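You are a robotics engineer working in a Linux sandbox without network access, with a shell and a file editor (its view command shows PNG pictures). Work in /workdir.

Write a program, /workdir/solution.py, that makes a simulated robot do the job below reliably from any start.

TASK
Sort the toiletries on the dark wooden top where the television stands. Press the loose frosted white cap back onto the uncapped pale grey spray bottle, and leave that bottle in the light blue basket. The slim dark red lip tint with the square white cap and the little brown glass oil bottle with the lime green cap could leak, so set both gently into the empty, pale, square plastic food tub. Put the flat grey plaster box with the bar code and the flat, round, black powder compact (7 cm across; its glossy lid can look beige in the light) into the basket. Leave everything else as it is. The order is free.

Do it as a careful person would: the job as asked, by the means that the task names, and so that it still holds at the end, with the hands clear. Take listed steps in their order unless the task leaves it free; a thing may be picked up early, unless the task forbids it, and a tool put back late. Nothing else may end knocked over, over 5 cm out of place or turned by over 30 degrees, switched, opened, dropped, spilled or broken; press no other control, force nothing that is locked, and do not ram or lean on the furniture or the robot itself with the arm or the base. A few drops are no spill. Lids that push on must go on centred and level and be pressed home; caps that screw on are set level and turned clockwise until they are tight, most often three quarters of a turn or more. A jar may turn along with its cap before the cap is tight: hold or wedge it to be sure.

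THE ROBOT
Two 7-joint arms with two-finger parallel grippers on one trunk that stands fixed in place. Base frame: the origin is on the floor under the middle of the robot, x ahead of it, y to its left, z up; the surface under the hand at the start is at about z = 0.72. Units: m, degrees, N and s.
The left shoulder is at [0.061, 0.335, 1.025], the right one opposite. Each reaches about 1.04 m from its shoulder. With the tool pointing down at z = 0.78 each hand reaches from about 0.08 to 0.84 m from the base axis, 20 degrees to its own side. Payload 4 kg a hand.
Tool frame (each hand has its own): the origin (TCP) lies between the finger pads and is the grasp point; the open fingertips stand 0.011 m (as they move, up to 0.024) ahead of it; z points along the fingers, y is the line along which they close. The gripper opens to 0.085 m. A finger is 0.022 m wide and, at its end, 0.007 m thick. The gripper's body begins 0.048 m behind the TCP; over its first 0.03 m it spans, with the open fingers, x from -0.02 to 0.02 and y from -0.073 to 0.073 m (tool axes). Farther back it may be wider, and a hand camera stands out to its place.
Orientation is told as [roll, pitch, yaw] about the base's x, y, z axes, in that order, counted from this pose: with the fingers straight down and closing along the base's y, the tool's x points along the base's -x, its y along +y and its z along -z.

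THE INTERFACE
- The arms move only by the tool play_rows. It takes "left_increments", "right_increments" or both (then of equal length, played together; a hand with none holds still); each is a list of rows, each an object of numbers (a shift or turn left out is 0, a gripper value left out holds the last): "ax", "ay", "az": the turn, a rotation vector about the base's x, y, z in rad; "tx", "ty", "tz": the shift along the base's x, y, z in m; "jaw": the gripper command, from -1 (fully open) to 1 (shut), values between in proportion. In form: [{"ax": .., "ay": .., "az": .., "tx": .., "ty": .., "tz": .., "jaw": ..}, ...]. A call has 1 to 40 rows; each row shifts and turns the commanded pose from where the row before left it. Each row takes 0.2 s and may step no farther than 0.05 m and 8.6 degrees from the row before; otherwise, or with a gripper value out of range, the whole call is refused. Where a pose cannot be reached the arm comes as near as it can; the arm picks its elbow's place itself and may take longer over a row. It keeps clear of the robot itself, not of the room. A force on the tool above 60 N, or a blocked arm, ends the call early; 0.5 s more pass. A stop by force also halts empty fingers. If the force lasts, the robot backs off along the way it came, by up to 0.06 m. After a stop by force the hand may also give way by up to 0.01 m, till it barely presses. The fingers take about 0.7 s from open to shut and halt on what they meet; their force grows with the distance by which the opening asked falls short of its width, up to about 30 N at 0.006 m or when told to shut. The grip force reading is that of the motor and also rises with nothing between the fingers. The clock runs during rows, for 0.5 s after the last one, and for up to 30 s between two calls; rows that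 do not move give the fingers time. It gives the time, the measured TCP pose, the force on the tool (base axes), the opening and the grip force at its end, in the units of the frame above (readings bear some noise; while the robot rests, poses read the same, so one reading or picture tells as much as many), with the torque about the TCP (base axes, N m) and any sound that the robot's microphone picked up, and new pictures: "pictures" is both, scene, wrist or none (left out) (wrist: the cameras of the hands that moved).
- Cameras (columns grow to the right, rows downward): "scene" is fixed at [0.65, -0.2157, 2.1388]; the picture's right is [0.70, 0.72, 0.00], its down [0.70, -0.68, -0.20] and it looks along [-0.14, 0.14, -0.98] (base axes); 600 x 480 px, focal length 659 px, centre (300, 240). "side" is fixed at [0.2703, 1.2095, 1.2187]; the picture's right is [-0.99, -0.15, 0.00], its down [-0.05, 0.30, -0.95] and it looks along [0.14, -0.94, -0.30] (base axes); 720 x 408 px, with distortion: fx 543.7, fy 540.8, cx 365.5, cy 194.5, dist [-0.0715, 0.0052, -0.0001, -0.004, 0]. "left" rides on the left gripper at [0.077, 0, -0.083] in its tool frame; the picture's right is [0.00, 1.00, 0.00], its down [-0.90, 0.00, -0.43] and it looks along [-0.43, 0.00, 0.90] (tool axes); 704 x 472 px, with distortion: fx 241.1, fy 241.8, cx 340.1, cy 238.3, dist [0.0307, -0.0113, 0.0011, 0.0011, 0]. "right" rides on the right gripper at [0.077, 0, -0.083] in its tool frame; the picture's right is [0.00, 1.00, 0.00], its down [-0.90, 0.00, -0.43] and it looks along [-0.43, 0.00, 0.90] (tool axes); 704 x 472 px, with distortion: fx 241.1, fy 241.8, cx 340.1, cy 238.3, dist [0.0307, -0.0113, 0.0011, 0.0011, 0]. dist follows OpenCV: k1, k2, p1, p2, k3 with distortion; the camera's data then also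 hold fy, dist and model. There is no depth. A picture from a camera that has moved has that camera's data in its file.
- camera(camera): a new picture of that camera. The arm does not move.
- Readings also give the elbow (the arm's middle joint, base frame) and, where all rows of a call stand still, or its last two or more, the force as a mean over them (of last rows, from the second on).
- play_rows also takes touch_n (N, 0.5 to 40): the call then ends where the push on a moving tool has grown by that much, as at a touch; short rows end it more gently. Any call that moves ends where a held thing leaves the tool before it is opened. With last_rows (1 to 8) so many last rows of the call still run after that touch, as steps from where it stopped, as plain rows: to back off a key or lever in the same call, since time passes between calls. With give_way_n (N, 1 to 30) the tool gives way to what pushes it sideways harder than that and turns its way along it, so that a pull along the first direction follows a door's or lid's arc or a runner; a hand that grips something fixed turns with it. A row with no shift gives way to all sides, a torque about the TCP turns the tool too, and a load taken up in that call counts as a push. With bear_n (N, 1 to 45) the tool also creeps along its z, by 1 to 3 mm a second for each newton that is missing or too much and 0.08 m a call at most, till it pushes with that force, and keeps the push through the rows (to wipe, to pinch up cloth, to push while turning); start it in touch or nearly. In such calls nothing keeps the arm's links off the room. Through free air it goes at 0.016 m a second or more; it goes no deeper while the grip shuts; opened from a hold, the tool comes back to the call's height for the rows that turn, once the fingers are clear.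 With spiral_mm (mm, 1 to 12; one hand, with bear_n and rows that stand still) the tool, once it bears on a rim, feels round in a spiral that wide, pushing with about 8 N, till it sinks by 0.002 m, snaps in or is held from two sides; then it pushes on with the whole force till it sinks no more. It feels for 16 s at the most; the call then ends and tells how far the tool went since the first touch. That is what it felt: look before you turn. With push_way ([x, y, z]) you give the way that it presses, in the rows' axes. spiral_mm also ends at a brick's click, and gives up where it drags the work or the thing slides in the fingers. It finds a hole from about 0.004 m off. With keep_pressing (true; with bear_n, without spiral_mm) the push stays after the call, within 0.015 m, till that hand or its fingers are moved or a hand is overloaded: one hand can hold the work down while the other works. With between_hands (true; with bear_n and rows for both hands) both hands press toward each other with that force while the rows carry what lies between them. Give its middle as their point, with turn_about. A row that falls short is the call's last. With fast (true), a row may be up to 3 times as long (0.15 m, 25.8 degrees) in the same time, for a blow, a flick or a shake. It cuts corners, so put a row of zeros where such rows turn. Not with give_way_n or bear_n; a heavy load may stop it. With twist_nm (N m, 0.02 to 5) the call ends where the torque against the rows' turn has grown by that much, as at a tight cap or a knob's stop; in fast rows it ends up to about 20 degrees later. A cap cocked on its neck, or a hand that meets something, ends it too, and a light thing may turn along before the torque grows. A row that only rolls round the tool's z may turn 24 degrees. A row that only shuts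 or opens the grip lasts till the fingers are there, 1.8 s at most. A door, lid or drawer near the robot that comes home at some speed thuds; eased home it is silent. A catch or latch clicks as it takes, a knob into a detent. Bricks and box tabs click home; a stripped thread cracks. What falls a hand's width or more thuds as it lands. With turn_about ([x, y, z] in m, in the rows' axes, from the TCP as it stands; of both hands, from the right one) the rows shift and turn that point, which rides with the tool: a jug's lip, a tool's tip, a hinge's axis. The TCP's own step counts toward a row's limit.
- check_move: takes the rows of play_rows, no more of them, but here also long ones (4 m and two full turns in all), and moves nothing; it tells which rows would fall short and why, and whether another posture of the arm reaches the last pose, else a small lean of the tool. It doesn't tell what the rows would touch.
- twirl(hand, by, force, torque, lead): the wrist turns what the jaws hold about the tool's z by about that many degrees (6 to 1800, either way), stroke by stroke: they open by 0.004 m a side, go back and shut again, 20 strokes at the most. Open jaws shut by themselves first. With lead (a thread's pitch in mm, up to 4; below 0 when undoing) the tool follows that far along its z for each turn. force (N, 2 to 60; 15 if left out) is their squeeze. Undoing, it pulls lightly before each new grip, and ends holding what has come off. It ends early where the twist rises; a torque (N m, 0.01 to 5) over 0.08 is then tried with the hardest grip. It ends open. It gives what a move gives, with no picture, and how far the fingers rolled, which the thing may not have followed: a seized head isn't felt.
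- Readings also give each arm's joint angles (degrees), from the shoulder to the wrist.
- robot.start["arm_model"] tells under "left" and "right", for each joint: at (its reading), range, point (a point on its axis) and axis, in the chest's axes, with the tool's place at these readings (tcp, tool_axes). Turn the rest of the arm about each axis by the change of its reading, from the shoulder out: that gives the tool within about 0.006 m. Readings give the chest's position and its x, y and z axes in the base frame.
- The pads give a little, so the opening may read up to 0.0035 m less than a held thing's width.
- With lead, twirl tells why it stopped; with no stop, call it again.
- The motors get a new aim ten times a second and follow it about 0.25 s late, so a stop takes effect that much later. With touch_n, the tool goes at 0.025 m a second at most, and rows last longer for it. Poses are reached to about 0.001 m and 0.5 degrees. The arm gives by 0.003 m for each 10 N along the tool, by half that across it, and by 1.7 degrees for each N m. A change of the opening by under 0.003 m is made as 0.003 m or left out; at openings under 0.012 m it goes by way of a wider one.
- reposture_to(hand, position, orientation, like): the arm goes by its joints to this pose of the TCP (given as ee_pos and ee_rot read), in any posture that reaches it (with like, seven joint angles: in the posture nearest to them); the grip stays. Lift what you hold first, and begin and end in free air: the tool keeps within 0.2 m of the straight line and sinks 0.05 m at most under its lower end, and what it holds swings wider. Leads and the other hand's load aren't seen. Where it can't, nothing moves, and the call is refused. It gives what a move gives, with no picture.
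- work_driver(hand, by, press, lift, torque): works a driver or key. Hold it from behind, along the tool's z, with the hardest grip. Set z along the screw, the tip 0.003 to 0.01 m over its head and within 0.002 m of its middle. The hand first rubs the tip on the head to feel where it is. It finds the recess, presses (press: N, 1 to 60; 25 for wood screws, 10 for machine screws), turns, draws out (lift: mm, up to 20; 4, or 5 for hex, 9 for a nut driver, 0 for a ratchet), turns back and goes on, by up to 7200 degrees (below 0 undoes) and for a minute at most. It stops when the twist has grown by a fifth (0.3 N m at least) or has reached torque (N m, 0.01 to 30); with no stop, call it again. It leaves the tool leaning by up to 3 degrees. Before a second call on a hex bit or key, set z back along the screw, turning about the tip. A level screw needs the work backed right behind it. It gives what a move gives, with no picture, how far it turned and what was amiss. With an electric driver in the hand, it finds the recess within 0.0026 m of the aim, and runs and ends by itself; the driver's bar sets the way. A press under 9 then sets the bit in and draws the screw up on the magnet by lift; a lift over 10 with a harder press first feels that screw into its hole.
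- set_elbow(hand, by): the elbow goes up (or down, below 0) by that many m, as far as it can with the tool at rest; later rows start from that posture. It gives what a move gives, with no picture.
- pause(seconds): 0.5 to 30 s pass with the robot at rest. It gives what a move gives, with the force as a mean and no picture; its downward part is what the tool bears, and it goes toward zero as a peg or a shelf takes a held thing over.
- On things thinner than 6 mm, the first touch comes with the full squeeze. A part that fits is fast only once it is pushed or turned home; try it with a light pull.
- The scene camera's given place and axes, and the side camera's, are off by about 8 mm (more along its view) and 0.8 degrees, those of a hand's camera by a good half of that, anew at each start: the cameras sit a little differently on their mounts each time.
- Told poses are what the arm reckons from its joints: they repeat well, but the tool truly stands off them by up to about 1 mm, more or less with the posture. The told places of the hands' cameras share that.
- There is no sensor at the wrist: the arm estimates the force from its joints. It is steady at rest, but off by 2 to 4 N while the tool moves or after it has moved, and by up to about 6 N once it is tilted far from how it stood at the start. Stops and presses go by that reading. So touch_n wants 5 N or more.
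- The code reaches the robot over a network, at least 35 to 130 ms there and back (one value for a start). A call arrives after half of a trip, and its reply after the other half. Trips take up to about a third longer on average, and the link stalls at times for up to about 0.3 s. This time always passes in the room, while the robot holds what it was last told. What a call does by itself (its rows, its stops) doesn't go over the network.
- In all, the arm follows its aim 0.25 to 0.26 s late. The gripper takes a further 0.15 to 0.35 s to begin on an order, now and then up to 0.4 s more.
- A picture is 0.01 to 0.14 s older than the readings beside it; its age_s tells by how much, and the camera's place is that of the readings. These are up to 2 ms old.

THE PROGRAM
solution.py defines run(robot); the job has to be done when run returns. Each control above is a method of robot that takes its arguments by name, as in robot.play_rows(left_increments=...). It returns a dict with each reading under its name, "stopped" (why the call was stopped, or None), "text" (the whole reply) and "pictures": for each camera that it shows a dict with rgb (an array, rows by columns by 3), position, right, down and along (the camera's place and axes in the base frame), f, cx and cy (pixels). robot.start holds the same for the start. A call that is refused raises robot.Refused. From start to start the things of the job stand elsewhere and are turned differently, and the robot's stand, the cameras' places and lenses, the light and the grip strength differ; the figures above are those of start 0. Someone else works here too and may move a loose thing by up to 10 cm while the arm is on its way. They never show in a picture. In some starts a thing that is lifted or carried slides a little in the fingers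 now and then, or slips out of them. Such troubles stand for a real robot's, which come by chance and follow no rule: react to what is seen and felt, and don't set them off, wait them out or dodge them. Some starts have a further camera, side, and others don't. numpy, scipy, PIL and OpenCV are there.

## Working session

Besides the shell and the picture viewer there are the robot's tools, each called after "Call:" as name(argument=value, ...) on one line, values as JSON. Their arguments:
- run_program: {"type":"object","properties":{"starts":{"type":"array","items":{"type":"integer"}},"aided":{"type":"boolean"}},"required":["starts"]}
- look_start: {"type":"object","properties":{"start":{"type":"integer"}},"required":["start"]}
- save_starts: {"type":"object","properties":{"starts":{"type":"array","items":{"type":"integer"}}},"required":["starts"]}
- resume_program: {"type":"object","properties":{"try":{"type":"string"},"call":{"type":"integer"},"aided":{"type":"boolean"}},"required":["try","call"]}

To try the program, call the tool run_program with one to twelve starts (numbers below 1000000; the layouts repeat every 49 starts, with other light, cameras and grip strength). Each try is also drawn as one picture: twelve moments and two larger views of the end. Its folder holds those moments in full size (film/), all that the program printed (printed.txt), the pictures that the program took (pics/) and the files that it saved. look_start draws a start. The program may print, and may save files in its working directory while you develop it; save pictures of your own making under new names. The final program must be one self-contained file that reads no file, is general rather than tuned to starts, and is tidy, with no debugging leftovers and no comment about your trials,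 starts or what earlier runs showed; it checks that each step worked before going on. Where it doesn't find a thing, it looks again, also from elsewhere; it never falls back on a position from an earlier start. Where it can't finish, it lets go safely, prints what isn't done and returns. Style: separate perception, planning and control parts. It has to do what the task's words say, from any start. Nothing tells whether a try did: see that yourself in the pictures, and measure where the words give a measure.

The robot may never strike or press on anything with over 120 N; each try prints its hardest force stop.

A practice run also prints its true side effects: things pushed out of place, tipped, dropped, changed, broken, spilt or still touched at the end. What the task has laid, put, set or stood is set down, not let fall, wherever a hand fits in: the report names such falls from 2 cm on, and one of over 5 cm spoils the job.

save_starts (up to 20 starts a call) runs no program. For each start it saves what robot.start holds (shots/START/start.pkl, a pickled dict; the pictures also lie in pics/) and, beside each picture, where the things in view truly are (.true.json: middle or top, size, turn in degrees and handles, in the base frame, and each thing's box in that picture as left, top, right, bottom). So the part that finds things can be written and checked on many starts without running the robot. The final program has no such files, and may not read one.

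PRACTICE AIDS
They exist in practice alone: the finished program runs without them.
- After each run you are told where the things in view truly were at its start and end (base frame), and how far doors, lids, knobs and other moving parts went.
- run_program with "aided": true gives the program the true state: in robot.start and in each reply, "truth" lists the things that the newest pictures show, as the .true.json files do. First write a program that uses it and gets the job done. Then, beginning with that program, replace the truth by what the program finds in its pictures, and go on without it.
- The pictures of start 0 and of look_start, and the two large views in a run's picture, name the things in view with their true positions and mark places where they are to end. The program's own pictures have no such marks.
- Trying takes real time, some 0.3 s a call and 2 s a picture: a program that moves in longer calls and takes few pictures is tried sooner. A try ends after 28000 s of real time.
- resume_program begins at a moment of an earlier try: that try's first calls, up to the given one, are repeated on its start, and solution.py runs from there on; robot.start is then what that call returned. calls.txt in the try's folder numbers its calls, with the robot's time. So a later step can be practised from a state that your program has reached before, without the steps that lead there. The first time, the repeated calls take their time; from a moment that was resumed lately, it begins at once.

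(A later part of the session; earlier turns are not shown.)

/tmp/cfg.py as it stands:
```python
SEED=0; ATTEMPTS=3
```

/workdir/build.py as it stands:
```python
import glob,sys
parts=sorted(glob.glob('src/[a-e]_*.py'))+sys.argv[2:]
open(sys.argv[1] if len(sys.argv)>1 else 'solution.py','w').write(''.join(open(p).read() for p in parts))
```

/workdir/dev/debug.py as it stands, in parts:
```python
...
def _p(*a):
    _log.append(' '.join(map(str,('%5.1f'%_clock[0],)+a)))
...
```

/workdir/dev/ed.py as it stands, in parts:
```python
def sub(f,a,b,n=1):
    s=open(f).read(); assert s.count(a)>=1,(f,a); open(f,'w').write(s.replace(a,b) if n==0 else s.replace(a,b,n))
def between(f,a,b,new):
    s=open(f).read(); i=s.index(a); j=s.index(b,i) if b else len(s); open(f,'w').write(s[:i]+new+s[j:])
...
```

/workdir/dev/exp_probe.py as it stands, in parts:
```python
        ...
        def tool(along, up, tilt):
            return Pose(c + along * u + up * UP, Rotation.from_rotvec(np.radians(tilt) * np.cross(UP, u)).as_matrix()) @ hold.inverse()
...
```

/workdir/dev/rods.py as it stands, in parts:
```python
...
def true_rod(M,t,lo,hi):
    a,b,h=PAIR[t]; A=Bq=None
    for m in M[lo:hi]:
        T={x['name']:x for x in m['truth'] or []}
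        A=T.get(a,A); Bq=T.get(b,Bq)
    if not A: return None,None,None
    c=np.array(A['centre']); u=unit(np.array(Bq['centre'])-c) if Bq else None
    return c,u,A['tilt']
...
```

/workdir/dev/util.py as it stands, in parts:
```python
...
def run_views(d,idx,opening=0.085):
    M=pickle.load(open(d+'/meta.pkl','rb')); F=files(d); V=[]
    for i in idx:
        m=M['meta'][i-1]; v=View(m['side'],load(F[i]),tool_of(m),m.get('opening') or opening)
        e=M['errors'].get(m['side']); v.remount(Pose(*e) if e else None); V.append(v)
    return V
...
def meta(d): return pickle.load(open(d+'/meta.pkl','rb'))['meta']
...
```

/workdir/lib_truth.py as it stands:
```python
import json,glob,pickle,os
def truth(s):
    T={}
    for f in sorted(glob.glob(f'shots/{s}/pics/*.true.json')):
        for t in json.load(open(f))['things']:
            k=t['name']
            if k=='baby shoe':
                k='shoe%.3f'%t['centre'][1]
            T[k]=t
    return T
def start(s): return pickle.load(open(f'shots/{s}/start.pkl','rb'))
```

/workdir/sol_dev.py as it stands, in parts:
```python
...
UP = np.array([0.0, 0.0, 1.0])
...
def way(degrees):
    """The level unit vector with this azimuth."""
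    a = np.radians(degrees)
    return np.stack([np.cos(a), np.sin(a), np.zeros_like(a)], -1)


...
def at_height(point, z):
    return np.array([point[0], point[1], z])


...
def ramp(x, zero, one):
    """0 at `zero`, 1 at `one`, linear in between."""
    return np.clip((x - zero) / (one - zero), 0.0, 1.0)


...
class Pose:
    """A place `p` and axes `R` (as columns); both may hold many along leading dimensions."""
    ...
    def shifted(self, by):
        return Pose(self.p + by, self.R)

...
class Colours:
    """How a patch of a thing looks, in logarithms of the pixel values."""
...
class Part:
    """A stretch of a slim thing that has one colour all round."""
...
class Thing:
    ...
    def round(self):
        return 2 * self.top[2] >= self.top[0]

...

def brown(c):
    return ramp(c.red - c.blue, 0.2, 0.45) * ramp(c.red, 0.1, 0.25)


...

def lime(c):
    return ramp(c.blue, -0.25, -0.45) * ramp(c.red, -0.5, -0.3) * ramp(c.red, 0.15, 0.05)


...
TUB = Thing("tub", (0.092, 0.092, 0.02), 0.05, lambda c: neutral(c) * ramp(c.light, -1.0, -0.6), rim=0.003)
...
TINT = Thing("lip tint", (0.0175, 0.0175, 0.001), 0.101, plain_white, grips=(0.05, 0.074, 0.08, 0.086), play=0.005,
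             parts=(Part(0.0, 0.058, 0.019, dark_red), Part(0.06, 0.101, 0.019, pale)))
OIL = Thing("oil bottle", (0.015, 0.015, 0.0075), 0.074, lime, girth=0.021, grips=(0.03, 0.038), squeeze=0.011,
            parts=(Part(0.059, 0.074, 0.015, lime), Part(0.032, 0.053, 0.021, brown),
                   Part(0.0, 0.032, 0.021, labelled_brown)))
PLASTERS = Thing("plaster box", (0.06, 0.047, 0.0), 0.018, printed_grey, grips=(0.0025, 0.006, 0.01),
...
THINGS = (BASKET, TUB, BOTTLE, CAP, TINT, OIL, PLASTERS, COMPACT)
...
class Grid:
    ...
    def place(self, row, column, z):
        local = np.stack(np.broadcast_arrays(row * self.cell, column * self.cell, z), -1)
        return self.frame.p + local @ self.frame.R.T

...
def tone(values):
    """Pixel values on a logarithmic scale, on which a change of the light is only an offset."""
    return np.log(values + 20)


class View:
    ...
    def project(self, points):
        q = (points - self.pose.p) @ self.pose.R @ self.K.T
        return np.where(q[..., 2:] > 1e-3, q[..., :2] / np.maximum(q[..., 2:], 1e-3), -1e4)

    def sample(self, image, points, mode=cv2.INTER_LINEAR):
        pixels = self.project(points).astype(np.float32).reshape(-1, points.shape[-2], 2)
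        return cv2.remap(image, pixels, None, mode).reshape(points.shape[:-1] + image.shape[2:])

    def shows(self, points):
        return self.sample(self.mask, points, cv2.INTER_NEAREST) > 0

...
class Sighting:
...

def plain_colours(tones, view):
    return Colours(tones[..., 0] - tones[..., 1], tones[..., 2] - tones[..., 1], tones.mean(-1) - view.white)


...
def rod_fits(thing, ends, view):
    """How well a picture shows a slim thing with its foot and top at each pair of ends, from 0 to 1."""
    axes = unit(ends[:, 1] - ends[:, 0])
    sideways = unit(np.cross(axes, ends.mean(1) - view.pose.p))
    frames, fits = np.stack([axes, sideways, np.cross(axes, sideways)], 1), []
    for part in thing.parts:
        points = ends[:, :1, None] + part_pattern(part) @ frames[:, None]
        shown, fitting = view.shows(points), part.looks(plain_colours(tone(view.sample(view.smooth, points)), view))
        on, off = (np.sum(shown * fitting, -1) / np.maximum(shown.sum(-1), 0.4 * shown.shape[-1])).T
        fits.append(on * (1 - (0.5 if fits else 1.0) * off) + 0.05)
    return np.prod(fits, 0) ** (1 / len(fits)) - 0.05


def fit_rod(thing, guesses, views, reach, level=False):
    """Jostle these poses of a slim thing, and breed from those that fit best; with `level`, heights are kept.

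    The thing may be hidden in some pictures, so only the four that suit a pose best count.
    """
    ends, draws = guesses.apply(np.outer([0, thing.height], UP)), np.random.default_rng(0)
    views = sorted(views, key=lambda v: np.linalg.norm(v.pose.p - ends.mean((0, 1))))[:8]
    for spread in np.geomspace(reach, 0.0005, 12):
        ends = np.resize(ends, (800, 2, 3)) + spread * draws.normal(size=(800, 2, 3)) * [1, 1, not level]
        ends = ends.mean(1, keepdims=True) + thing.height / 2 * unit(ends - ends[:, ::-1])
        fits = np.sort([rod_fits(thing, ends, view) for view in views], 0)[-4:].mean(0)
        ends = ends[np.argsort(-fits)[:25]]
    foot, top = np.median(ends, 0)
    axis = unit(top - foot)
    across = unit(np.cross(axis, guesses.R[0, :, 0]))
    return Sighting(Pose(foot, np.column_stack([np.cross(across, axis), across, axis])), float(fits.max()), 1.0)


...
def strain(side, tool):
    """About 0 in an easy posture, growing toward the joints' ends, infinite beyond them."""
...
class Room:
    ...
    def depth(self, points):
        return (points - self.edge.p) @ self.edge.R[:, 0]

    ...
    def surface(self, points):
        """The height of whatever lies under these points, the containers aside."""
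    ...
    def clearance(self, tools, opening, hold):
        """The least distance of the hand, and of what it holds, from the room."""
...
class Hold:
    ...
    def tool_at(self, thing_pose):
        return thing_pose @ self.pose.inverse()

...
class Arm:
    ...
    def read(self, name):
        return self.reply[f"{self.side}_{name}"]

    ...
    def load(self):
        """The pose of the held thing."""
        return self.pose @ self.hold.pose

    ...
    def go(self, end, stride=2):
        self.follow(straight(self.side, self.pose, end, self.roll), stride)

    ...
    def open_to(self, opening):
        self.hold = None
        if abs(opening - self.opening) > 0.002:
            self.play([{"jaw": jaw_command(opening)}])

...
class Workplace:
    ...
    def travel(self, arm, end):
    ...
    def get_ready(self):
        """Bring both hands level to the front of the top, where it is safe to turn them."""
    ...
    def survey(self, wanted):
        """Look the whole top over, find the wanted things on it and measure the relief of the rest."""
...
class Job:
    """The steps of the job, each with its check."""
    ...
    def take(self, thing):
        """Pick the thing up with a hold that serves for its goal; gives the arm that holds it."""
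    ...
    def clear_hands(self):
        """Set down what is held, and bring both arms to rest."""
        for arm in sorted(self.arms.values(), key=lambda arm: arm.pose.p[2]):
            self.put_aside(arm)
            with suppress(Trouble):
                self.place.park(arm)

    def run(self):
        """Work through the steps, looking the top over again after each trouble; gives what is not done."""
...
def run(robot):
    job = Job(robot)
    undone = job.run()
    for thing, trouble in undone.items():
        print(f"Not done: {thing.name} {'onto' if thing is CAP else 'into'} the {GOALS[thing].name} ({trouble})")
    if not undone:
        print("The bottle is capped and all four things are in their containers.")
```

```bash
cd /workdir && cat dev/debug.py; cat dev/rods.py; for s in 10 13 15 16 17 9; do echo "== $s"; grep -E "TOPPLE|rod#|CLOSER|MOVE|LEFT|TROUBLE|Trouble" runs/042_start$s/log.txt | cut -c1-170 | head -24; done
```

```text
# ---- development only: logging against the truth ----
import traceback as _tb, pickle as _pk, time as _time
_NAMES={'basket':'plastic basket','tub':'food box','spray bottle':'face mist bottle button','cap':'face mist bottle cap','lip tint':'lip tint cap','oil bottle':'hair oil bottle','plaster box':'plaster box','powder compact':'powder compact'}
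_truth={}; _clock=[0.0]; _npic=[0]; _log=[]; _meta=[]; _job=[]
def _p(*a):
    _log.append(' '.join(map(str,('%5.1f'%_clock[0],)+a)))
def _mm(v): return np.round(np.asarray(v)*1000,1).tolist()
class _Robot:
    def __init__(s,r):
        s._r=r; s.Refused=r.Refused; s.start=r.start; s.n=0
        for t in r.start.get('truth',[]): _truth[t['name']]=t
    def __getattr__(s,k):
        f=getattr(s._r,k)
        def call(**a):
            r=f(**a); s.n+=1; _npic[0]+=k=='camera'
            if k=='camera': _meta.append(dict(call=s.n,side=a['camera'],truth=r.get('truth'),**{n:_job[0].arms[a['camera']].read(n) for n in ('opening','joint angles','elbow','ee_pos','ee_rot')}))
            _clock[0]=r.get('time_s',_clock[0])
            for t in r.get('truth',[]) or []:
                o=_truth.get(t['name'])
                if t['name']!='baby shoe': _truth[t['name']]=t
            x=[l for l in r['text'].split('\n') if l and 'as much as was asked' not in l and not l.startswith(('stops so far','left_','right_','chest','time','left joints','right joints'))]
            if k=='check_move':
                if 'fall short' in r['text']: _p('   CHECK',r['text'][:260])
            elif x and k!='camera': _p('   X#%d'%s.n,k,' | '.join(x)[:110])
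            return r
        return call
def _err(thing,pose):
    t=_truth.get(_NAMES[thing.name])
    if not t: return 'no truth'
    h={'oil bottle':0.035,'lip tint':0.08,'spray bottle':0.125,'powder compact':0.0055}.get(thing.name,thing.height/2)
    return 'err %s tilt %s'%(_mm(pose.p+h*pose.R[:,2]-t['centre']),t.get('tilt'))
def _wrap(cls,name,after):
    f=getattr(cls,name)
    def g(s,*a,**k):
        r=f(s,*a,**k); after(s,r,*a,**k); return r
    setattr(cls,name,g)
_examine=examine; _last=[None]
def examine(*a,**k):
    _last[0]=_examine(*a,**k); return _last[0]
def _desc(arm):
    t=arm.pose; return '%s %s h%d l%d q%s F%s o%.4f/%.0f'%(arm.side[0],np.round(t.p,4).tolist(),t.yaw,round(np.degrees(np.arcsin(t.R[2,0]))),np.round(arm.read('joint angles')[4:]).astype(int).tolist(),arm.read('ft_force'),arm.opening,arm.read('finger_force'))
_sightings=sighting_on_top; _scores=[None]
def sighting_on_top(*a):
    r=_sightings(*a); _scores[0]=r and '%.2f'%r.score; return r
_sib=sighting_in_basket
def sighting_in_basket(thing,*a):
    r=_sib(thing,*a); _p('  heap',thing.name,r and ('%.2f %.2f'%(r.support,r.likeness),_err(thing,r.pose),round(np.degrees(np.arccos(r.pose.R[2,2]))))); return r
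_sif=sighting_in_fingers
def sighting_in_fingers(thing,pose,view,f):
    r=_sif(thing,pose,view,f); _p('  in hand#%d'%_npic[0],_err(thing,pose),'seen %.2f'%r.support,_mm(r.pose.p-pose.p)); return r
def _loc(s,r,thing,*a,**k):
    _p('locate',thing.name,r and _err(thing,s.room.things[thing]),_scores[0]); _scores[0]=None
_wrap(Workplace,'locate',_loc)
_wrap(Workplace,'confirm',lambda s,r,thing,*a,**k:_p('confirm#%d'%_npic[0],thing.name,r,'%.2f %.2f'%(_last[0].support,_last[0].likeness),_err(thing,_last[0].pose)))
_wrap(Arm,'unwind',lambda s,r:_p('UNWOUND',s.read('joint angles')))
_wrap(Arm,'feel_along',lambda s,r,p:_p('  hooked',s.reply['stopped'],_desc(s)))
_wrap(Job,'hook_cap',lambda s,r,*a:_p('HOOK',r))
_wrap(Arm,'lower_to',lambda s,r,z,*a:_p('  lower %.4f'%z,r,_desc(s)))
_wrap(Arm,'check_hold',lambda s,r:_p('  HOLD OK',_desc(s)))
_wrap(Job,'put_aside',lambda s,r,a:a.hold and _p('  STILL HOLDS',_desc(a)))
_wrap(Job,'leave',lambda s,r,a,p:_p('LEFT',np.round(p.p,3),np.round(p.R[:,2],2)))
_wrap(Workplace,'look_closer',lambda s,r,t:_p('CLOSER',t.name,r))
_sor=sighting_of_rod
def sighting_of_rod(thing,*a):
    r=_sor(thing,*a); _p('  rod#%d'%_npic[0],thing.name,r and ('%.2f'%r.score,_err(thing,r.pose),round(np.degrees(np.arccos(r.pose.R[2,2]))))); return r
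_pm=plan_move
def plan_move(room,thing,*a):
    t0=_time.time(); m=_pm(room,thing,*a); _p('MOVE',thing.name,m.side,m.final,'L%d'%round(np.degrees(np.arccos(-m.hold.pose.R[2,2]))*(np.sign(m.hold.pose.R[0,2]) or 1)),'tilts',[round(np.degrees(np.arccos(q.R[2,2].clip(-1,1)))) for q in (m.start,m.end)],'overlap %.4f'%m.hold.overlap,'play',m.hold.play,'%.0fs'%(_time.time()-t0)); return m
_wrap(Arm,'grip',lambda s,r,h:_p('  grip',_desc(s)))
_wrap(Arm,'press_until_snap',lambda s,r,m:_p('  press',s.snapped,_desc(s)))
_wrap(Workplace,'__init__',lambda s,r,*a:_job.append(s))
def _tr(name):
    t=_truth.get(_NAMES[name]); return t and (t['centre'],t.get('yaw'),t.get('tilt'))
_wrap(Job,'put',lambda s,r,thing:_p('PUT',thing.name,_tr(thing.name),'released',np.round(s.room.things[thing].p,3),'in basket',_mm((s.room.things[BASKET].inverse()@s.room.things[thing]).p[:2])))
_init=Trouble.__init__
def _trouble(s,*a): _p('!!',type(s).__name__,*a); Exception.__init__(s,*a)
Trouble.__init__=_trouble
_run=run
def run(robot):
    try: _run(_Robot(robot))
    except Exception: _p(_tb.format_exc()); print(_tb.format_exc()[-400:])
    _pk.dump(dict(meta=_meta,errors={h:(a.mount_error.p,a.mount_error.R) for h,a in _job[0].arms.items() if a.mount_error}),open('meta.pkl','wb'))
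    open('log.txt','w').write('\n'.join(_log)+'\n')
    print('t=%.0f'%_clock[0],'hooks',''.join(l.split()[-1][0] for l in _log if 'HOOK' in l),[l for l in _log if '!!' in l][:6])
from dev.util import *
PAIR={TINT:('lip tint','lip tint cap',0.034),OIL:('hair oil bottle','lid',0.035)}
def true_rod(M,t,lo,hi):
    a,b,h=PAIR[t]; A=Bq=None
    for m in M[lo:hi]:
        T={x['name']:x for x in m['truth'] or []}
        A=T.get(a,A); Bq=T.get(b,Bq)
    if not A: return None,None,None
    c=np.array(A['centre']); u=unit(np.array(Bq['centre'])-c) if Bq else None
    return c,u,A['tilt']
def surveys(d):
    M=meta(d); ok=[abs((tool_of(m)@CAMERA_MOUNT).p[2]-1.03)<0.004 and m['opening']>0.084 for m in M]+[False]; out=[]; s=None
    for i,o in enumerate(ok):
        if o and s is None: s=i
        if not o and s is not None:
            if i-s>8: out.append((s,i))
            s=None
    return out
def report(t,s,M,lo,hi):
    c,u,tilt=true_rod(M,t,lo,hi)
    if s is None or c is None: return '%s none %s'%(t.name,c)
    e=(s.pose.p+PAIR[t][2]*s.pose.R[:,2]-c)@s.pose.R*1000
    return '%s true z%.3f tilt %s | score %.2f err %s tilt %.0f ang %s'%(t.name[:4],c[2],tilt,s.score,e.round(1),np.degrees(np.arccos(s.pose.R[2,2])),u is not None and np.degrees(np.arccos(min(1,u@s.pose.R[:,2]))).round(1))
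if __name__=='__main__':
  import sol_dev
  log=[]; f=sol_dev.fit_rod
  def g(*a,**k): r=f(*a,**k); log.append(r); return r
  sol_dev.fit_rod=g
  for d in sys.argv[2:]:
    M=meta(d); S=surveys(d)
    for lo,hi in [S[int(k)] for k in sys.argv[1].split(',') if int(k)<len(S)]:
        hi=min(hi,lo+20); V=run_views(d,range(lo+1,hi+1)); e=find_front_edge(V); room=Room(e); gr=room.strip(find_blue_patch(V,e),0.7,0.38,0.003)
        for t in (TINT,OIL):
            log.clear(); t0=time.time(); c0=true_rod(M,t,lo,hi)[0]; s=sighting_of_rod(t,V,gr,(np.linalg.norm((gr.places(TOP)-c0)[...,:2],axis=-1)<0.4)&(abs(room.depth(gr.places(TOP))-0.13)<0.14))
            print(d[5:],lo,report(t,s,M,lo,hi),'others',[round(float(x.score),2) for x in log if np.linalg.norm(x.pose.p-s.pose.p)>0.03],'%.0fs'%(time.time()-t0),flush=True)
== 10
 46.9 MOVE oil bottle left True L31 tilts [0, 0] overlap 0.0339 play 0.008 0s
 89.8 TOPPLE oil bottle [0.795 0.122 0.829]
148.8   rod#39 oil bottle ('0.51', 'err [3.4, -2.3, -0.5] tilt 90', 90)
180.5   rod#43 oil bottle ('0.44', 'err [5.1, -3.6, -0.6] tilt 90', 90)
180.5 CLOSER oil bottle False
180.5 !! Trouble the oil bottle was not found
230.3   rod#61 oil bottle ('0.47', 'err [3.7, -2.8, -0.5] tilt 90', 90)
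257.9   rod#65 oil bottle ('0.47', 'err [4.3, -2.1, 3.3] tilt 90', 85)
257.9 CLOSER oil bottle False
257.9 !! Trouble the oil bottle was not found
307.2   rod#84 oil bottle ('0.52', 'err [3.7, -2.4, -0.5] tilt 90', 90)
334.6   rod#88 oil bottle ('0.44', 'err [4.4, -3.8, -0.5] tilt 90', 90)
334.6 CLOSER oil bottle False
334.6 !! Trouble the oil bottle was not found
338.9 MOVE lip tint left True L24 tilts [0, 0] overlap 0.0150 play 0.005 0s
362.1 TOPPLE lip tint [0.686 0.169 0.772]
416.6   rod#110 lip tint ('0.85', 'err [-0.4, -3.5, -0.3] tilt 90', 90)
== 13
 44.5 MOVE oil bottle left True L31 tilts [0, 0] overlap 0.0339 play 0.008 0s
 89.3 TOPPLE oil bottle [0.87  0.244 0.762]
141.3   rod#39 oil bottle ('0.48', 'err [-0.8, -2.2, -0.5] tilt 90', 90)
171.1   rod#43 oil bottle ('0.46', 'err [-0.2, -2.3, -0.5] tilt 90', 90)
171.1 CLOSER oil bottle False
171.1 !! Trouble the oil bottle was not found
220.2   rod#61 oil bottle ('0.55', 'err [-0.3, -1.4, -0.5] tilt 90', 90)
246.3   rod#65 oil bottle ('0.45', 'err [-0.5, -2.0, -0.5] tilt 90', 90)
246.3 CLOSER oil bottle False
246.3 !! Trouble the oil bottle was not found
296.8   rod#84 oil bottle ('0.54', 'err [0.4, -2.0, -0.5] tilt 90', 90)
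320.7   rod#88 oil bottle ('0.46', 'err [-0.2, -2.3, -0.5] tilt 90', 90)
320.7 CLOSER oil bottle False
320.7 !! Trouble the oil bottle was not found
324.2 MOVE lip tint left True L24 tilts [0, 0] overlap 0.0150 play 0.005 0s
347.9 TOPPLE lip tint [0.895 0.317 0.76 ]
401.8   rod#110 lip tint ('0.64', 'err [61.8, -60.3, -37.1] tilt 59', 109)
== 15
 43.3 MOVE oil bottle left True L38 tilts [0, 0] overlap 0.0335 play 0.008 0s
 83.8 TOPPLE oil bottle [0.836 0.185 0.753]
142.5   rod#41 oil bottle ('0.38', 'err [-2.0, 1.9, 7.1] tilt 90', 107)
171.0   rod#45 oil bottle ('0.44', 'err [-2.4, 2.7, 10.0] tilt 90', 114)
171.0 CLOSER oil bottle False
171.0 !! Trouble the oil bottle was not found
224.4   rod#64 oil bottle ('0.38', 'err [-1.4, -1.1, 4.3] tilt 90', 99)
252.3   rod#68 oil bottle ('0.44', 'err [-2.5, 3.9, 10.9] tilt 90', 116)
252.3 CLOSER oil bottle False
252.3 !! Trouble the oil bottle was not found
304.1   rod#87 oil bottle ('0.39', 'err [-2.5, 2.2, 8.6] tilt 90', 110)
331.3   rod#91 oil bottle ('0.43', 'err [-2.5, 5.1, 13.2] tilt 90', 120)
331.3 CLOSER oil bottle False
331.3 !! Trouble the oil bottle was not found
337.2 MOVE lip tint left True L31 tilts [0, 0] overlap 0.0129 play 0.005 0s
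356.8 TOPPLE lip tint [0.765 0.187 0.762]
416.4   rod#114 lip tint ('0.85', 'err [-0.2, -1.5, -0.3] tilt 90', 90)
== 16
 53.9 MOVE oil bottle left True L31 tilts [0, 0] overlap 0.0339 play 0.008 0s
 93.0 TOPPLE oil bottle [0.801 0.226 0.751]
144.7   rod#37 oil bottle ('0.77', 'err [-1.6, 0.6, 4.5] tilt 90', 99)
144.7 MOVE oil bottle left False L-98 tilts [99, 90] overlap 0.0440 play 0.008 2s
200.4 LEFT [0.726 0.181 0.73 ] [-1.  0. -0.]
205.2 MOVE oil bottle right False L45 tilts [90, 0] overlap 0.0440 play 0.008 1s
218.7   rod#48 oil bottle ('0.44', 'err [-7.7, 0.8, 0.5] tilt 90', 90)
218.7 !! Trouble the oil bottle is not where it should be
273.5   rod#65 oil bottle ('0.49', 'err [-56.3, 23.9, 0.5] tilt 90', 90)
297.3   rod#69 oil bottle ('0.53', 'err [0.8, -0.9, 0.5] tilt 90', 90)
297.3 CLOSER oil bottle False
297.3 !! Trouble the oil bottle was not found
346.6   rod#87 oil bottle ('0.47', 'err [-58.5, 19.6, 0.4] tilt 90', 90)
372.1   rod#91 oil bottle ('0.51', 'err [0.6, -0.5, 0.5] tilt 90', 90)
372.1 CLOSER oil bottle False
372.1 !! Trouble the oil bottle was not found
375.9 MOVE lip tint left True L24 tilts [0, 0] overlap 0.0117 play 0.005 0s
395.2 TOPPLE lip tint [0.743 0.251 0.773]
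447.3   rod#112 lip tint ('0.81', 'err [0.7, 0.4, -0.3] tilt 90', 90)
== 17
 40.6 MOVE oil bottle left True L38 tilts [0, 0] overlap 0.0335 play 0.008 0s
 80.2 TOPPLE oil bottle [0.856 0.226 0.748]
136.4   rod#40 oil bottle ('0.63', 'err [0.9, 3.2, -0.5] tilt 90', 90)
136.4 !! Trouble no way to take and place the oil bottle
200.3 !! Trouble no way to take and place the oil bottle
256.8 !! Trouble no way to take and place the oil bottle
275.0 MOVE lip tint left True L38 tilts [0, 0] overlap 0.0125 play 0.005 1s
296.8 TOPPLE lip tint [0.659 0.057 0.854]
355.9 MOVE lip tint left False L8 tilts [0, 0] overlap 0.0142 play 0.005 1s
399.5 LEFT [0.793 0.242 0.72 ] [0. 0. 1.]
405.2 MOVE lip tint left True L31 tilts [0, 0] overlap 0.0249 play 0.005 0s
420.4 MOVE lip tint left True L31 tilts [0, 0] overlap 0.0249 play 0.005 0s
== 9
 40.5 MOVE oil bottle left True L31 tilts [0, 0] overlap 0.0419 play 0.008 0s
 80.2 TOPPLE oil bottle [0.768 0.171 0.758]
134.5 MOVE oil bottle left True L16 tilts [0, 0] overlap 0.0351 play 0.008 0s
187.0 MOVE lip tint left True L8 tilts [0, 0] overlap 0.0148 play 0.005 0s
207.1 TOPPLE lip tint [0.67  0.16  0.766]
257.6   rod#65 lip tint ('0.29', 'err [312.4, 127.3, 36.9] tilt 19', 51)
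257.6 CLOSER lip tint False
257.6 !! Trouble the lip tint was not found
320.1   rod#83 lip tint None
320.1 CLOSER lip tint False
320.1 !! Trouble the lip tint was not found
373.6   rod#100 lip tint ('0.32', 'err [394.4, 114.7, -31.7] tilt 19', 144)
373.6 CLOSER lip tint False
373.6 !! Trouble the lip tint was not found
```

```bash
cd /workdir && for s in 10 13 15 16; do echo "== $s"; tail -n 8 runs/042_start$s/log.txt | cut -c1-200; done; ls runs/042_start10/pics | head -5; cat dev/util.py
```

```text
== 10
    ~~~~~~~~~~~^^^^^^^^^^^^^^^^^^^^^^^^^^^^^^^
  File "solution.py", line 2202, in g
    r=f(s,*a,**k); after(s,r,*a,**k); return r
  File "solution.py", line 1837, in locate
    if thing in self.handled and GOALS[thing] is BASKET and BASKET in room.things:
                                 ~~~~~^^^^^^^
KeyError: Thing(name='oil bottle', top=(0.015, 0.015, 0.0075), height=0.074, looks=<function lime at 0x7f59721468e0>, rim=0.0, girth=0.021, shoulder=0.0, grips=(0.03, 0.038), play=0.008, squeeze=0.011

== 13
    ~~~~~~~~~~~^^^^^^^^^^^^^^^^^^^^^^^^^^^^^^^
  File "solution.py", line 2202, in g
    r=f(s,*a,**k); after(s,r,*a,**k); return r
  File "solution.py", line 1837, in locate
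    if thing in self.handled and GOALS[thing] is BASKET and BASKET in room.things:
                                 ~~~~~^^^^^^^
KeyError: Thing(name='oil bottle', top=(0.015, 0.015, 0.0075), height=0.074, looks=<function lime at 0x7fdcd8ac68e0>, rim=0.0, girth=0.021, shoulder=0.0, grips=(0.03, 0.038), play=0.008, squeeze=0.011

== 15
    ~~~~~~~~~~~^^^^^^^^^^^^^^^^^^^^^^^^^^^^^^^
  File "solution.py", line 2202, in g
    r=f(s,*a,**k); after(s,r,*a,**k); return r
  File "solution.py", line 1837, in locate
    if thing in self.handled and GOALS[thing] is BASKET and BASKET in room.things:
                                 ~~~~~^^^^^^^
KeyError: Thing(name='oil bottle', top=(0.015, 0.015, 0.0075), height=0.074, looks=<function lime at 0x7f45867368e0>, rim=0.0, girth=0.021, shoulder=0.0, grips=(0.03, 0.038), play=0.008, squeeze=0.011

== 16
    ~~~~~~~~~~~^^^^^^^^^^^^^^^^^^^^^^^^^^^^^^^
  File "solution.py", line 2202, in g
    r=f(s,*a,**k); after(s,r,*a,**k); return r
  File "solution.py", line 1837, in locate
    if thing in self.handled and GOALS[thing] is BASKET and BASKET in room.things:
                                 ~~~~~^^^^^^^
KeyError: Thing(name='oil bottle', top=(0.015, 0.015, 0.0075), height=0.074, looks=<function lime at 0x7f94519468e0>, rim=0.0, girth=0.021, shoulder=0.0, grips=(0.03, 0.038), play=0.008, squeeze=0.011

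000_left.json
000_left.png
000_right.json
000_right.png
000_scene.json
import sys; sys.path.insert(0,'/workdir')
from sol_dev import *
from lib_truth import *
from dev.mont import mont
def tool_of(m): return Pose(np.array(m['ee_pos']),Rotation.from_euler('xyz',m['ee_rot'],degrees=True).as_matrix()@FINGERS_DOWN)
def cam_of(d):
    return Pose(np.array(d['position']),Rotation.from_matrix(np.column_stack([d[k] for k in ("right","down","along")])).as_matrix())
def world(T):
    b=T['plastic basket']; R=about_z(b['yaw']+103.); return Pose(np.array([*b['centre'][:2],0])-R@[0.46,-0.117,0],R)
import glob,pickle,os,time,json
from dev.cam import load
NAMES={BASKET.name:'plastic basket',TUB.name:'food box',BOTTLE.name:'face mist bottle',CAP.name:'face mist bottle cap',TINT.name:'lip tint',OIL.name:'hair oil bottle',PLASTERS.name:'plaster box',COMPACT.name:'powder compact'}
ALL=[BASKET,TUB,BOTTLE,CAP,TINT,OIL,PLASTERS,COMPACT]
from dev.pic import files
def run_views(d,idx,opening=0.085):
    M=pickle.load(open(d+'/meta.pkl','rb')); F=files(d); V=[]
    for i in idx:
        m=M['meta'][i-1]; v=View(m['side'],load(F[i]),tool_of(m),m.get('opening') or opening)
        e=M['errors'].get(m['side']); v.remount(Pose(*e) if e else None); V.append(v)
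    return V
FIXED={CAP:(0.52,-0.29,-90),TINT:(0.433,-0.029,-65),OIL:(0.56,0.12,-90),PLASTERS:(0.422,-0.412,-40),BOTTLE:(0.48,-0.199,30)}
def true_poses(d):
    s=int(d.split('start')[1])%49; T=truth(s); W=world(T); P={}
    for t in ALL:
        k=NAMES[t.name]; z=TOP+0.003*(t in(BOTTLE,TINT))
        P[t]=Pose(np.array([*T[k]['centre'][:2],z]),about_z(float(T[k]['yaw']))) if k in T else W@Pose(np.array([*FIXED[t][:2],z]),about_z(float(FIXED[t][2]))) if t in FIXED else None
    return P,W

def meta(d): return pickle.load(open(d+'/meta.pkl','rb'))['meta']
def survey_views(d):
    M=meta(d); n=0
    while n<len(M) and abs((tool_of(M[n])@CAMERA_MOUNT).p[2]-1.03)<0.004 and M[n]['opening']>0.084: n+=1
    V=run_views(d,range(1,n+1)); c=d+'/calib2.pkl'
    if not os.path.exists(c):
        for v in V: v.remount(None)
        E={h:find_mount_error([v for v in V if v.camera==h]) for h in HANDS}
        pickle.dump({h:(e.p,e.R) for h,e in E.items() if e},open(c,'wb'))
    E=pickle.load(open(c,'rb')); V=[v for v in V if v.camera in E]
    for v in V: v.remount(Pose(*E[v.camera]))
    return V
def room_of(d):
    V=survey_views(d); P,W=true_poses(d); e=find_front_edge(V); m=find_blue_patch(V,e); room=Room(e)
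    room.things={t:P[t] for t in ALL if P[t]}
    g=room.strip(m,0.7,0.38,0.003); c=d+'/relief2.npy'
    if not os.path.exists(c): np.save(c,find_relief(V,g))
    wall=find_wall(V,g); room.set_relief(g,np.load(c),wall,find_bare_wood(V,g))
    return room,V,W,wall

def replay(d,own=True):
    V=survey_views(d)
    if own: V=run_views(d,range(1,len(V)+1))
    w=Workplace.__new__(Workplace); w.room=Room(find_front_edge(V)); w.middle=find_blue_patch(V,w.room.edge)
    w.surveys=0; w.handled=set(); w.take_pictures=lambda span:V; w.survey(THINGS); return w,V
```

```bash
cd /workdir && cat > dev/oilpics.py <<'EOF'
from dev.rods import *
from PIL import Image
tiles=[]
for d,idx in [('runs/042_start10',(40,41,42,43)),('runs/042_start13',(40,41,42,43)),('runs/042_start15',(42,43,44,45)),('runs/042_start16',(46,47,48,66))]:
    M=meta(d); V=run_views(d,idx); row=[]
    for i,v in zip(idx,V):
        c,u,tilt=true_rod(M,OIL,max(0,i-3),i)
        px=v.project(c[None])[0]; x,y=np.round(px).astype(int)
        im=np.pad(v.rgb,((100,100),(100,100),(0,0)))[y+100-60:y+100+60,x+100-60:x+100+60]
        row.append(cv2.resize(im,(300,300),interpolation=cv2.INTER_CUBIC))
    tiles.append(np.hstack(row))
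Image.fromarray(np.vstack(tiles)).save('/tmp/oil.png')
EOF
python build.py sol_dev.py && python -m dev.oilpics
```

```text
(no output)
```

View /tmp/oil.png

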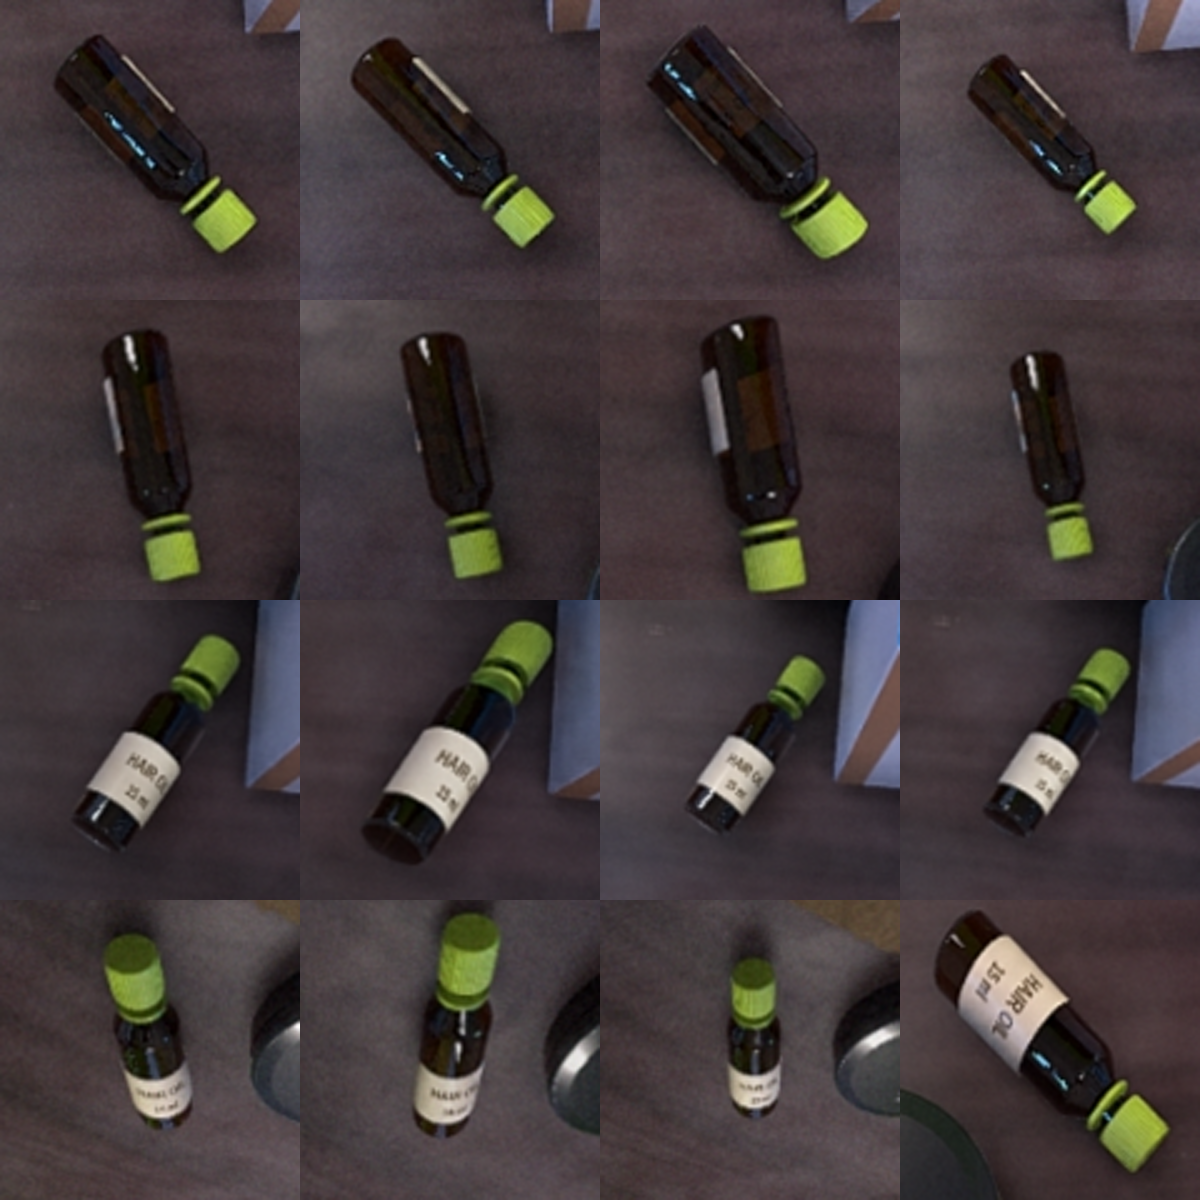

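```bash
cd /workdir && cat > /tmp/e1.py <<'EOF'
from dev.ed import *
between(A,"def brown(c):","def lime(c):",'''def labelled_glass(c):
    """Brown glass shows what lies under it, darker; its label is much brighter than that."""
    return np.maximum(ramp(c.contrast, -0.1, -0.3), ramp(c.contrast, 0.3, 0.6) * ramp(c.blue, 0.15, 0.05))


''')
sub(A,'''            parts=(Part(0.059, 0.074, 0.015, lime), Part(0.032, 0.053, 0.021, brown),
                   Part(0.0, 0.032, 0.021, labelled_brown)))''','''            parts=(Part(0.058, 0.074, 0.015, lime), Part(0.0, 0.052, 0.021, labelled_glass)))''')
sub(B,'''def plain_colours(tones, view):
    return Colours(tones[..., 0] - tones[..., 1], tones[..., 2] - tones[..., 1], tones.mean(-1) - view.white)
''','''def plain_colours(tones, view, around=0.0):
    red, green, blue = np.moveaxis(tones, -1, 0)
    return Colours(red - green, blue - green, tones.mean(-1) - view.white, tones.mean(-1) - around)
''')
sub(B,'''        shown, fitting = view.shows(points), part.looks(plain_colours(tone(view.sample(view.smooth, points)), view))
''','''        shown, tones = view.shows(points), tone(view.sample(view.smooth, points))
        fitting = part.looks(plain_colours(tones, view, np.median(tones[:, 1:].mean(-1), -1, keepdims=True)))
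''')
EOF
python -c "exec(open('/tmp/e1.py').read())"; cat dev/ed.py; python build.py sol_dev.py; sed -i 's/<0.14))$/<0.14),lambda p:TOP)/' dev/rods.py; sed -i 's/for t in (TINT,OIL):/for t in [eval(x) for x in os.environ.get("T","TINT,OIL").split(",")]:/' dev/rods.py; for s in 10 13 15 16 17; do (T=OIL python -m dev.rods 1,2 runs/042_start$s > /tmp/o$s.txt 2>&1 &) ; done; sleep 75; cat /tmp/o1?.txt; nproc
```

```text
def sub(f,a,b,n=1):
    s=open(f).read(); assert s.count(a)>=1,(f,a); open(f,'w').write(s.replace(a,b) if n==0 else s.replace(a,b,n))
def between(f,a,b,new):
    s=open(f).read(); i=s.index(a); j=s.index(b,i) if b else len(s); open(f,'w').write(s[:i]+new+s[j:])
A,B,C,D,J=['src/'+n+'.py' for n in ('a_common','b_perception','c_planning','d_control','e_job')]
042_start10 20 oil  true z0.731 tilt 90 | score 0.92 err [ 0.5  1.8 -1. ] tilt 90 ang 2.7 others [0.28, 0.28, 0.49, 0.46, 0.35, 0.37, 0.61] 21s
042_start10 43 oil  true z0.731 tilt 90 | score 0.91 err [ 0.5  0.5 -1.5] tilt 90 ang 4.4 others [] 2s
042_start13 20 oil  true z0.731 tilt 90 | score 0.92 err [0.6 2.2 1. ] tilt 90 ang 1.9 others [0.23, 0.23, 0.28, 0.27] 15s
042_start13 43 oil  true z0.731 tilt 90 | score 0.92 err [0.6 2.6 1.7] tilt 90 ang 2.2 others [] 4s
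042_start15 21 oil  true z0.731 tilt 90 | score 0.90 err [ 0.5 -0.  -1.8] tilt 90 ang 1.8 others [0.42, 0.42] 11s
042_start15 45 oil  true z0.731 tilt 90 | score 0.89 err [ 0.5 -0.3 -1.4] tilt 90 ang 1.8 others [] 6s
042_start16 19 oil  true z0.731 tilt 90 | score 0.92 err [ 0.5 -0.3 -1.3] tilt 90 ang 1.9 others [0.39, 0.41] 10s
042_start16 48 oil  true z0.730 tilt 90 | score 0.96 err [-0.5 -0.1  0.4] tilt 90 ang 1.3 others [] 7s
042_start17 21 oil  true z0.731 tilt 90 | score 0.88 err [ 0.5  1.6 -1.9] tilt 90 ang 1.8 others [] 8s
042_start17 77 oil  true z0.731 tilt 90 | score 0.87 err [ 0.7  2.5 -2. ] tilt 90 ang 2.2 others [] 7s
2
```

```bash
cd /workdir && cat > /tmp/e1.py <<'EOF'
from dev.ed import *
sub(B,'''    return Sighting(Pose(foot, np.column_stack([np.cross(across, axis), across, axis])), float(fits.max()), 1.0)
''','''    pose = Pose(foot, np.column_stack([np.cross(across, axis), across, axis]))
    return Sighting(pose, float(ramp(fits.max(), 0.25, 1.0)), 1.0)
''')
EOF
python -c "exec(open('/tmp/e1.py').read())"
cat > dev/exp_topple.py <<'EOF'

def _topple_run(robot):
    job=Job(robot); place,room=job.place,job.room
    place.get_ready(); place.survey(THINGS)
    rng=np.random.default_rng(int(1e6*abs(robot.start['pictures']['scene']['position'][0]))%100000+SEED)
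    done=Job.is_done; real=[]
    job.is_done=lambda t: done(job,t) if t in real else True
    job.in_sight=lambda: list(THINGS)
    for thing in (OIL,TINT):
        real.append(thing)
        if thing in WHICH:
          try:
            arm=job.take(thing); hold=arm.hold
            a,b=room.things[thing].p,room.things[TUB].p
            for _ in range(300):
                p=a+rng.uniform(-0.1,1)*(b-a)+rng.normal(size=3)*[0.02,0.02,0]
                if room.depth(p)<0.07: continue
                z=room.surface(p+0.02*way(np.arange(0,360,45.))).max()
                ax=Rotation.from_rotvec(np.radians(rng.uniform(15,25))*way(rng.uniform(0,360))).as_matrix()
                pose=Pose(at_height(p,z+rng.uniform(0.025,0.05)),ax@arm.load.R); tool=hold.tool_at(pose)
                if np.isfinite(strain(arm.side,tool)) and room.clearance(tool[None],0.06,hold)[0]>0.015: break
            place.travel(arm,tool); _p('TOPPLE',thing.name,np.round(pose.p,3))
            arm.open_to(0.06); robot.pause(seconds=2); arm.go(arm.pose.shifted(0.06*UP)); room.things.pop(thing)
            job.clear_hands()
          except Trouble: job.clear_hands()
        place.get_ready=lambda:None
        left=job.run(); print(thing.name,[str(v)[:60] for v in left.values()])
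        if thing in left: real.remove(thing)
_run=_topple_run
EOF
echo "SEED=0; ATTEMPTS=3; WHICH=(OIL,TINT)" > /tmp/cfg.py; sed -i '1i\\' /tmp/cfg.py; python build.py solution.py dev/debug.py dev/exp_topple.py /tmp/cfg.py; python build.py sol_dev.py; for s in 10 13 15 16; do T=TINT python -m dev.rods 4 runs/042_start$s; done
```

```text
042_start10 92 lip  true z0.729 tilt 90 | score 0.80 err [ 0.3 -0.1 -2.9] tilt 90 ang 0.4 others [0.12, 0.12, 0.04, 0.04, 0.23, 0.25] 8s
042_start13 92 lip  true z0.748 tilt 59 | score 0.60 err [0.4 1.  2. ] tilt 50 ang 9.8 others [0.23, 0.23, 0.38, 0.37, 0.17, 0.19, 0.15, 0.15] 8s
042_start15 95 lip  true z0.729 tilt 90 | score 0.80 err [0.3 0.2 0.6] tilt 90 ang 0.3 others [0.21, 0.21, 0.11, 0.12, 0.27, 0.27] 6s
042_start16 95 lip  true z0.729 tilt 90 | score 0.75 err [ 0.3  0.5 -1.2] tilt 90 ang 0.8 others [0.17, 0.17, 0.19, 0.19, 0.12, 0.12, 0.01, 0.01] 7s
```

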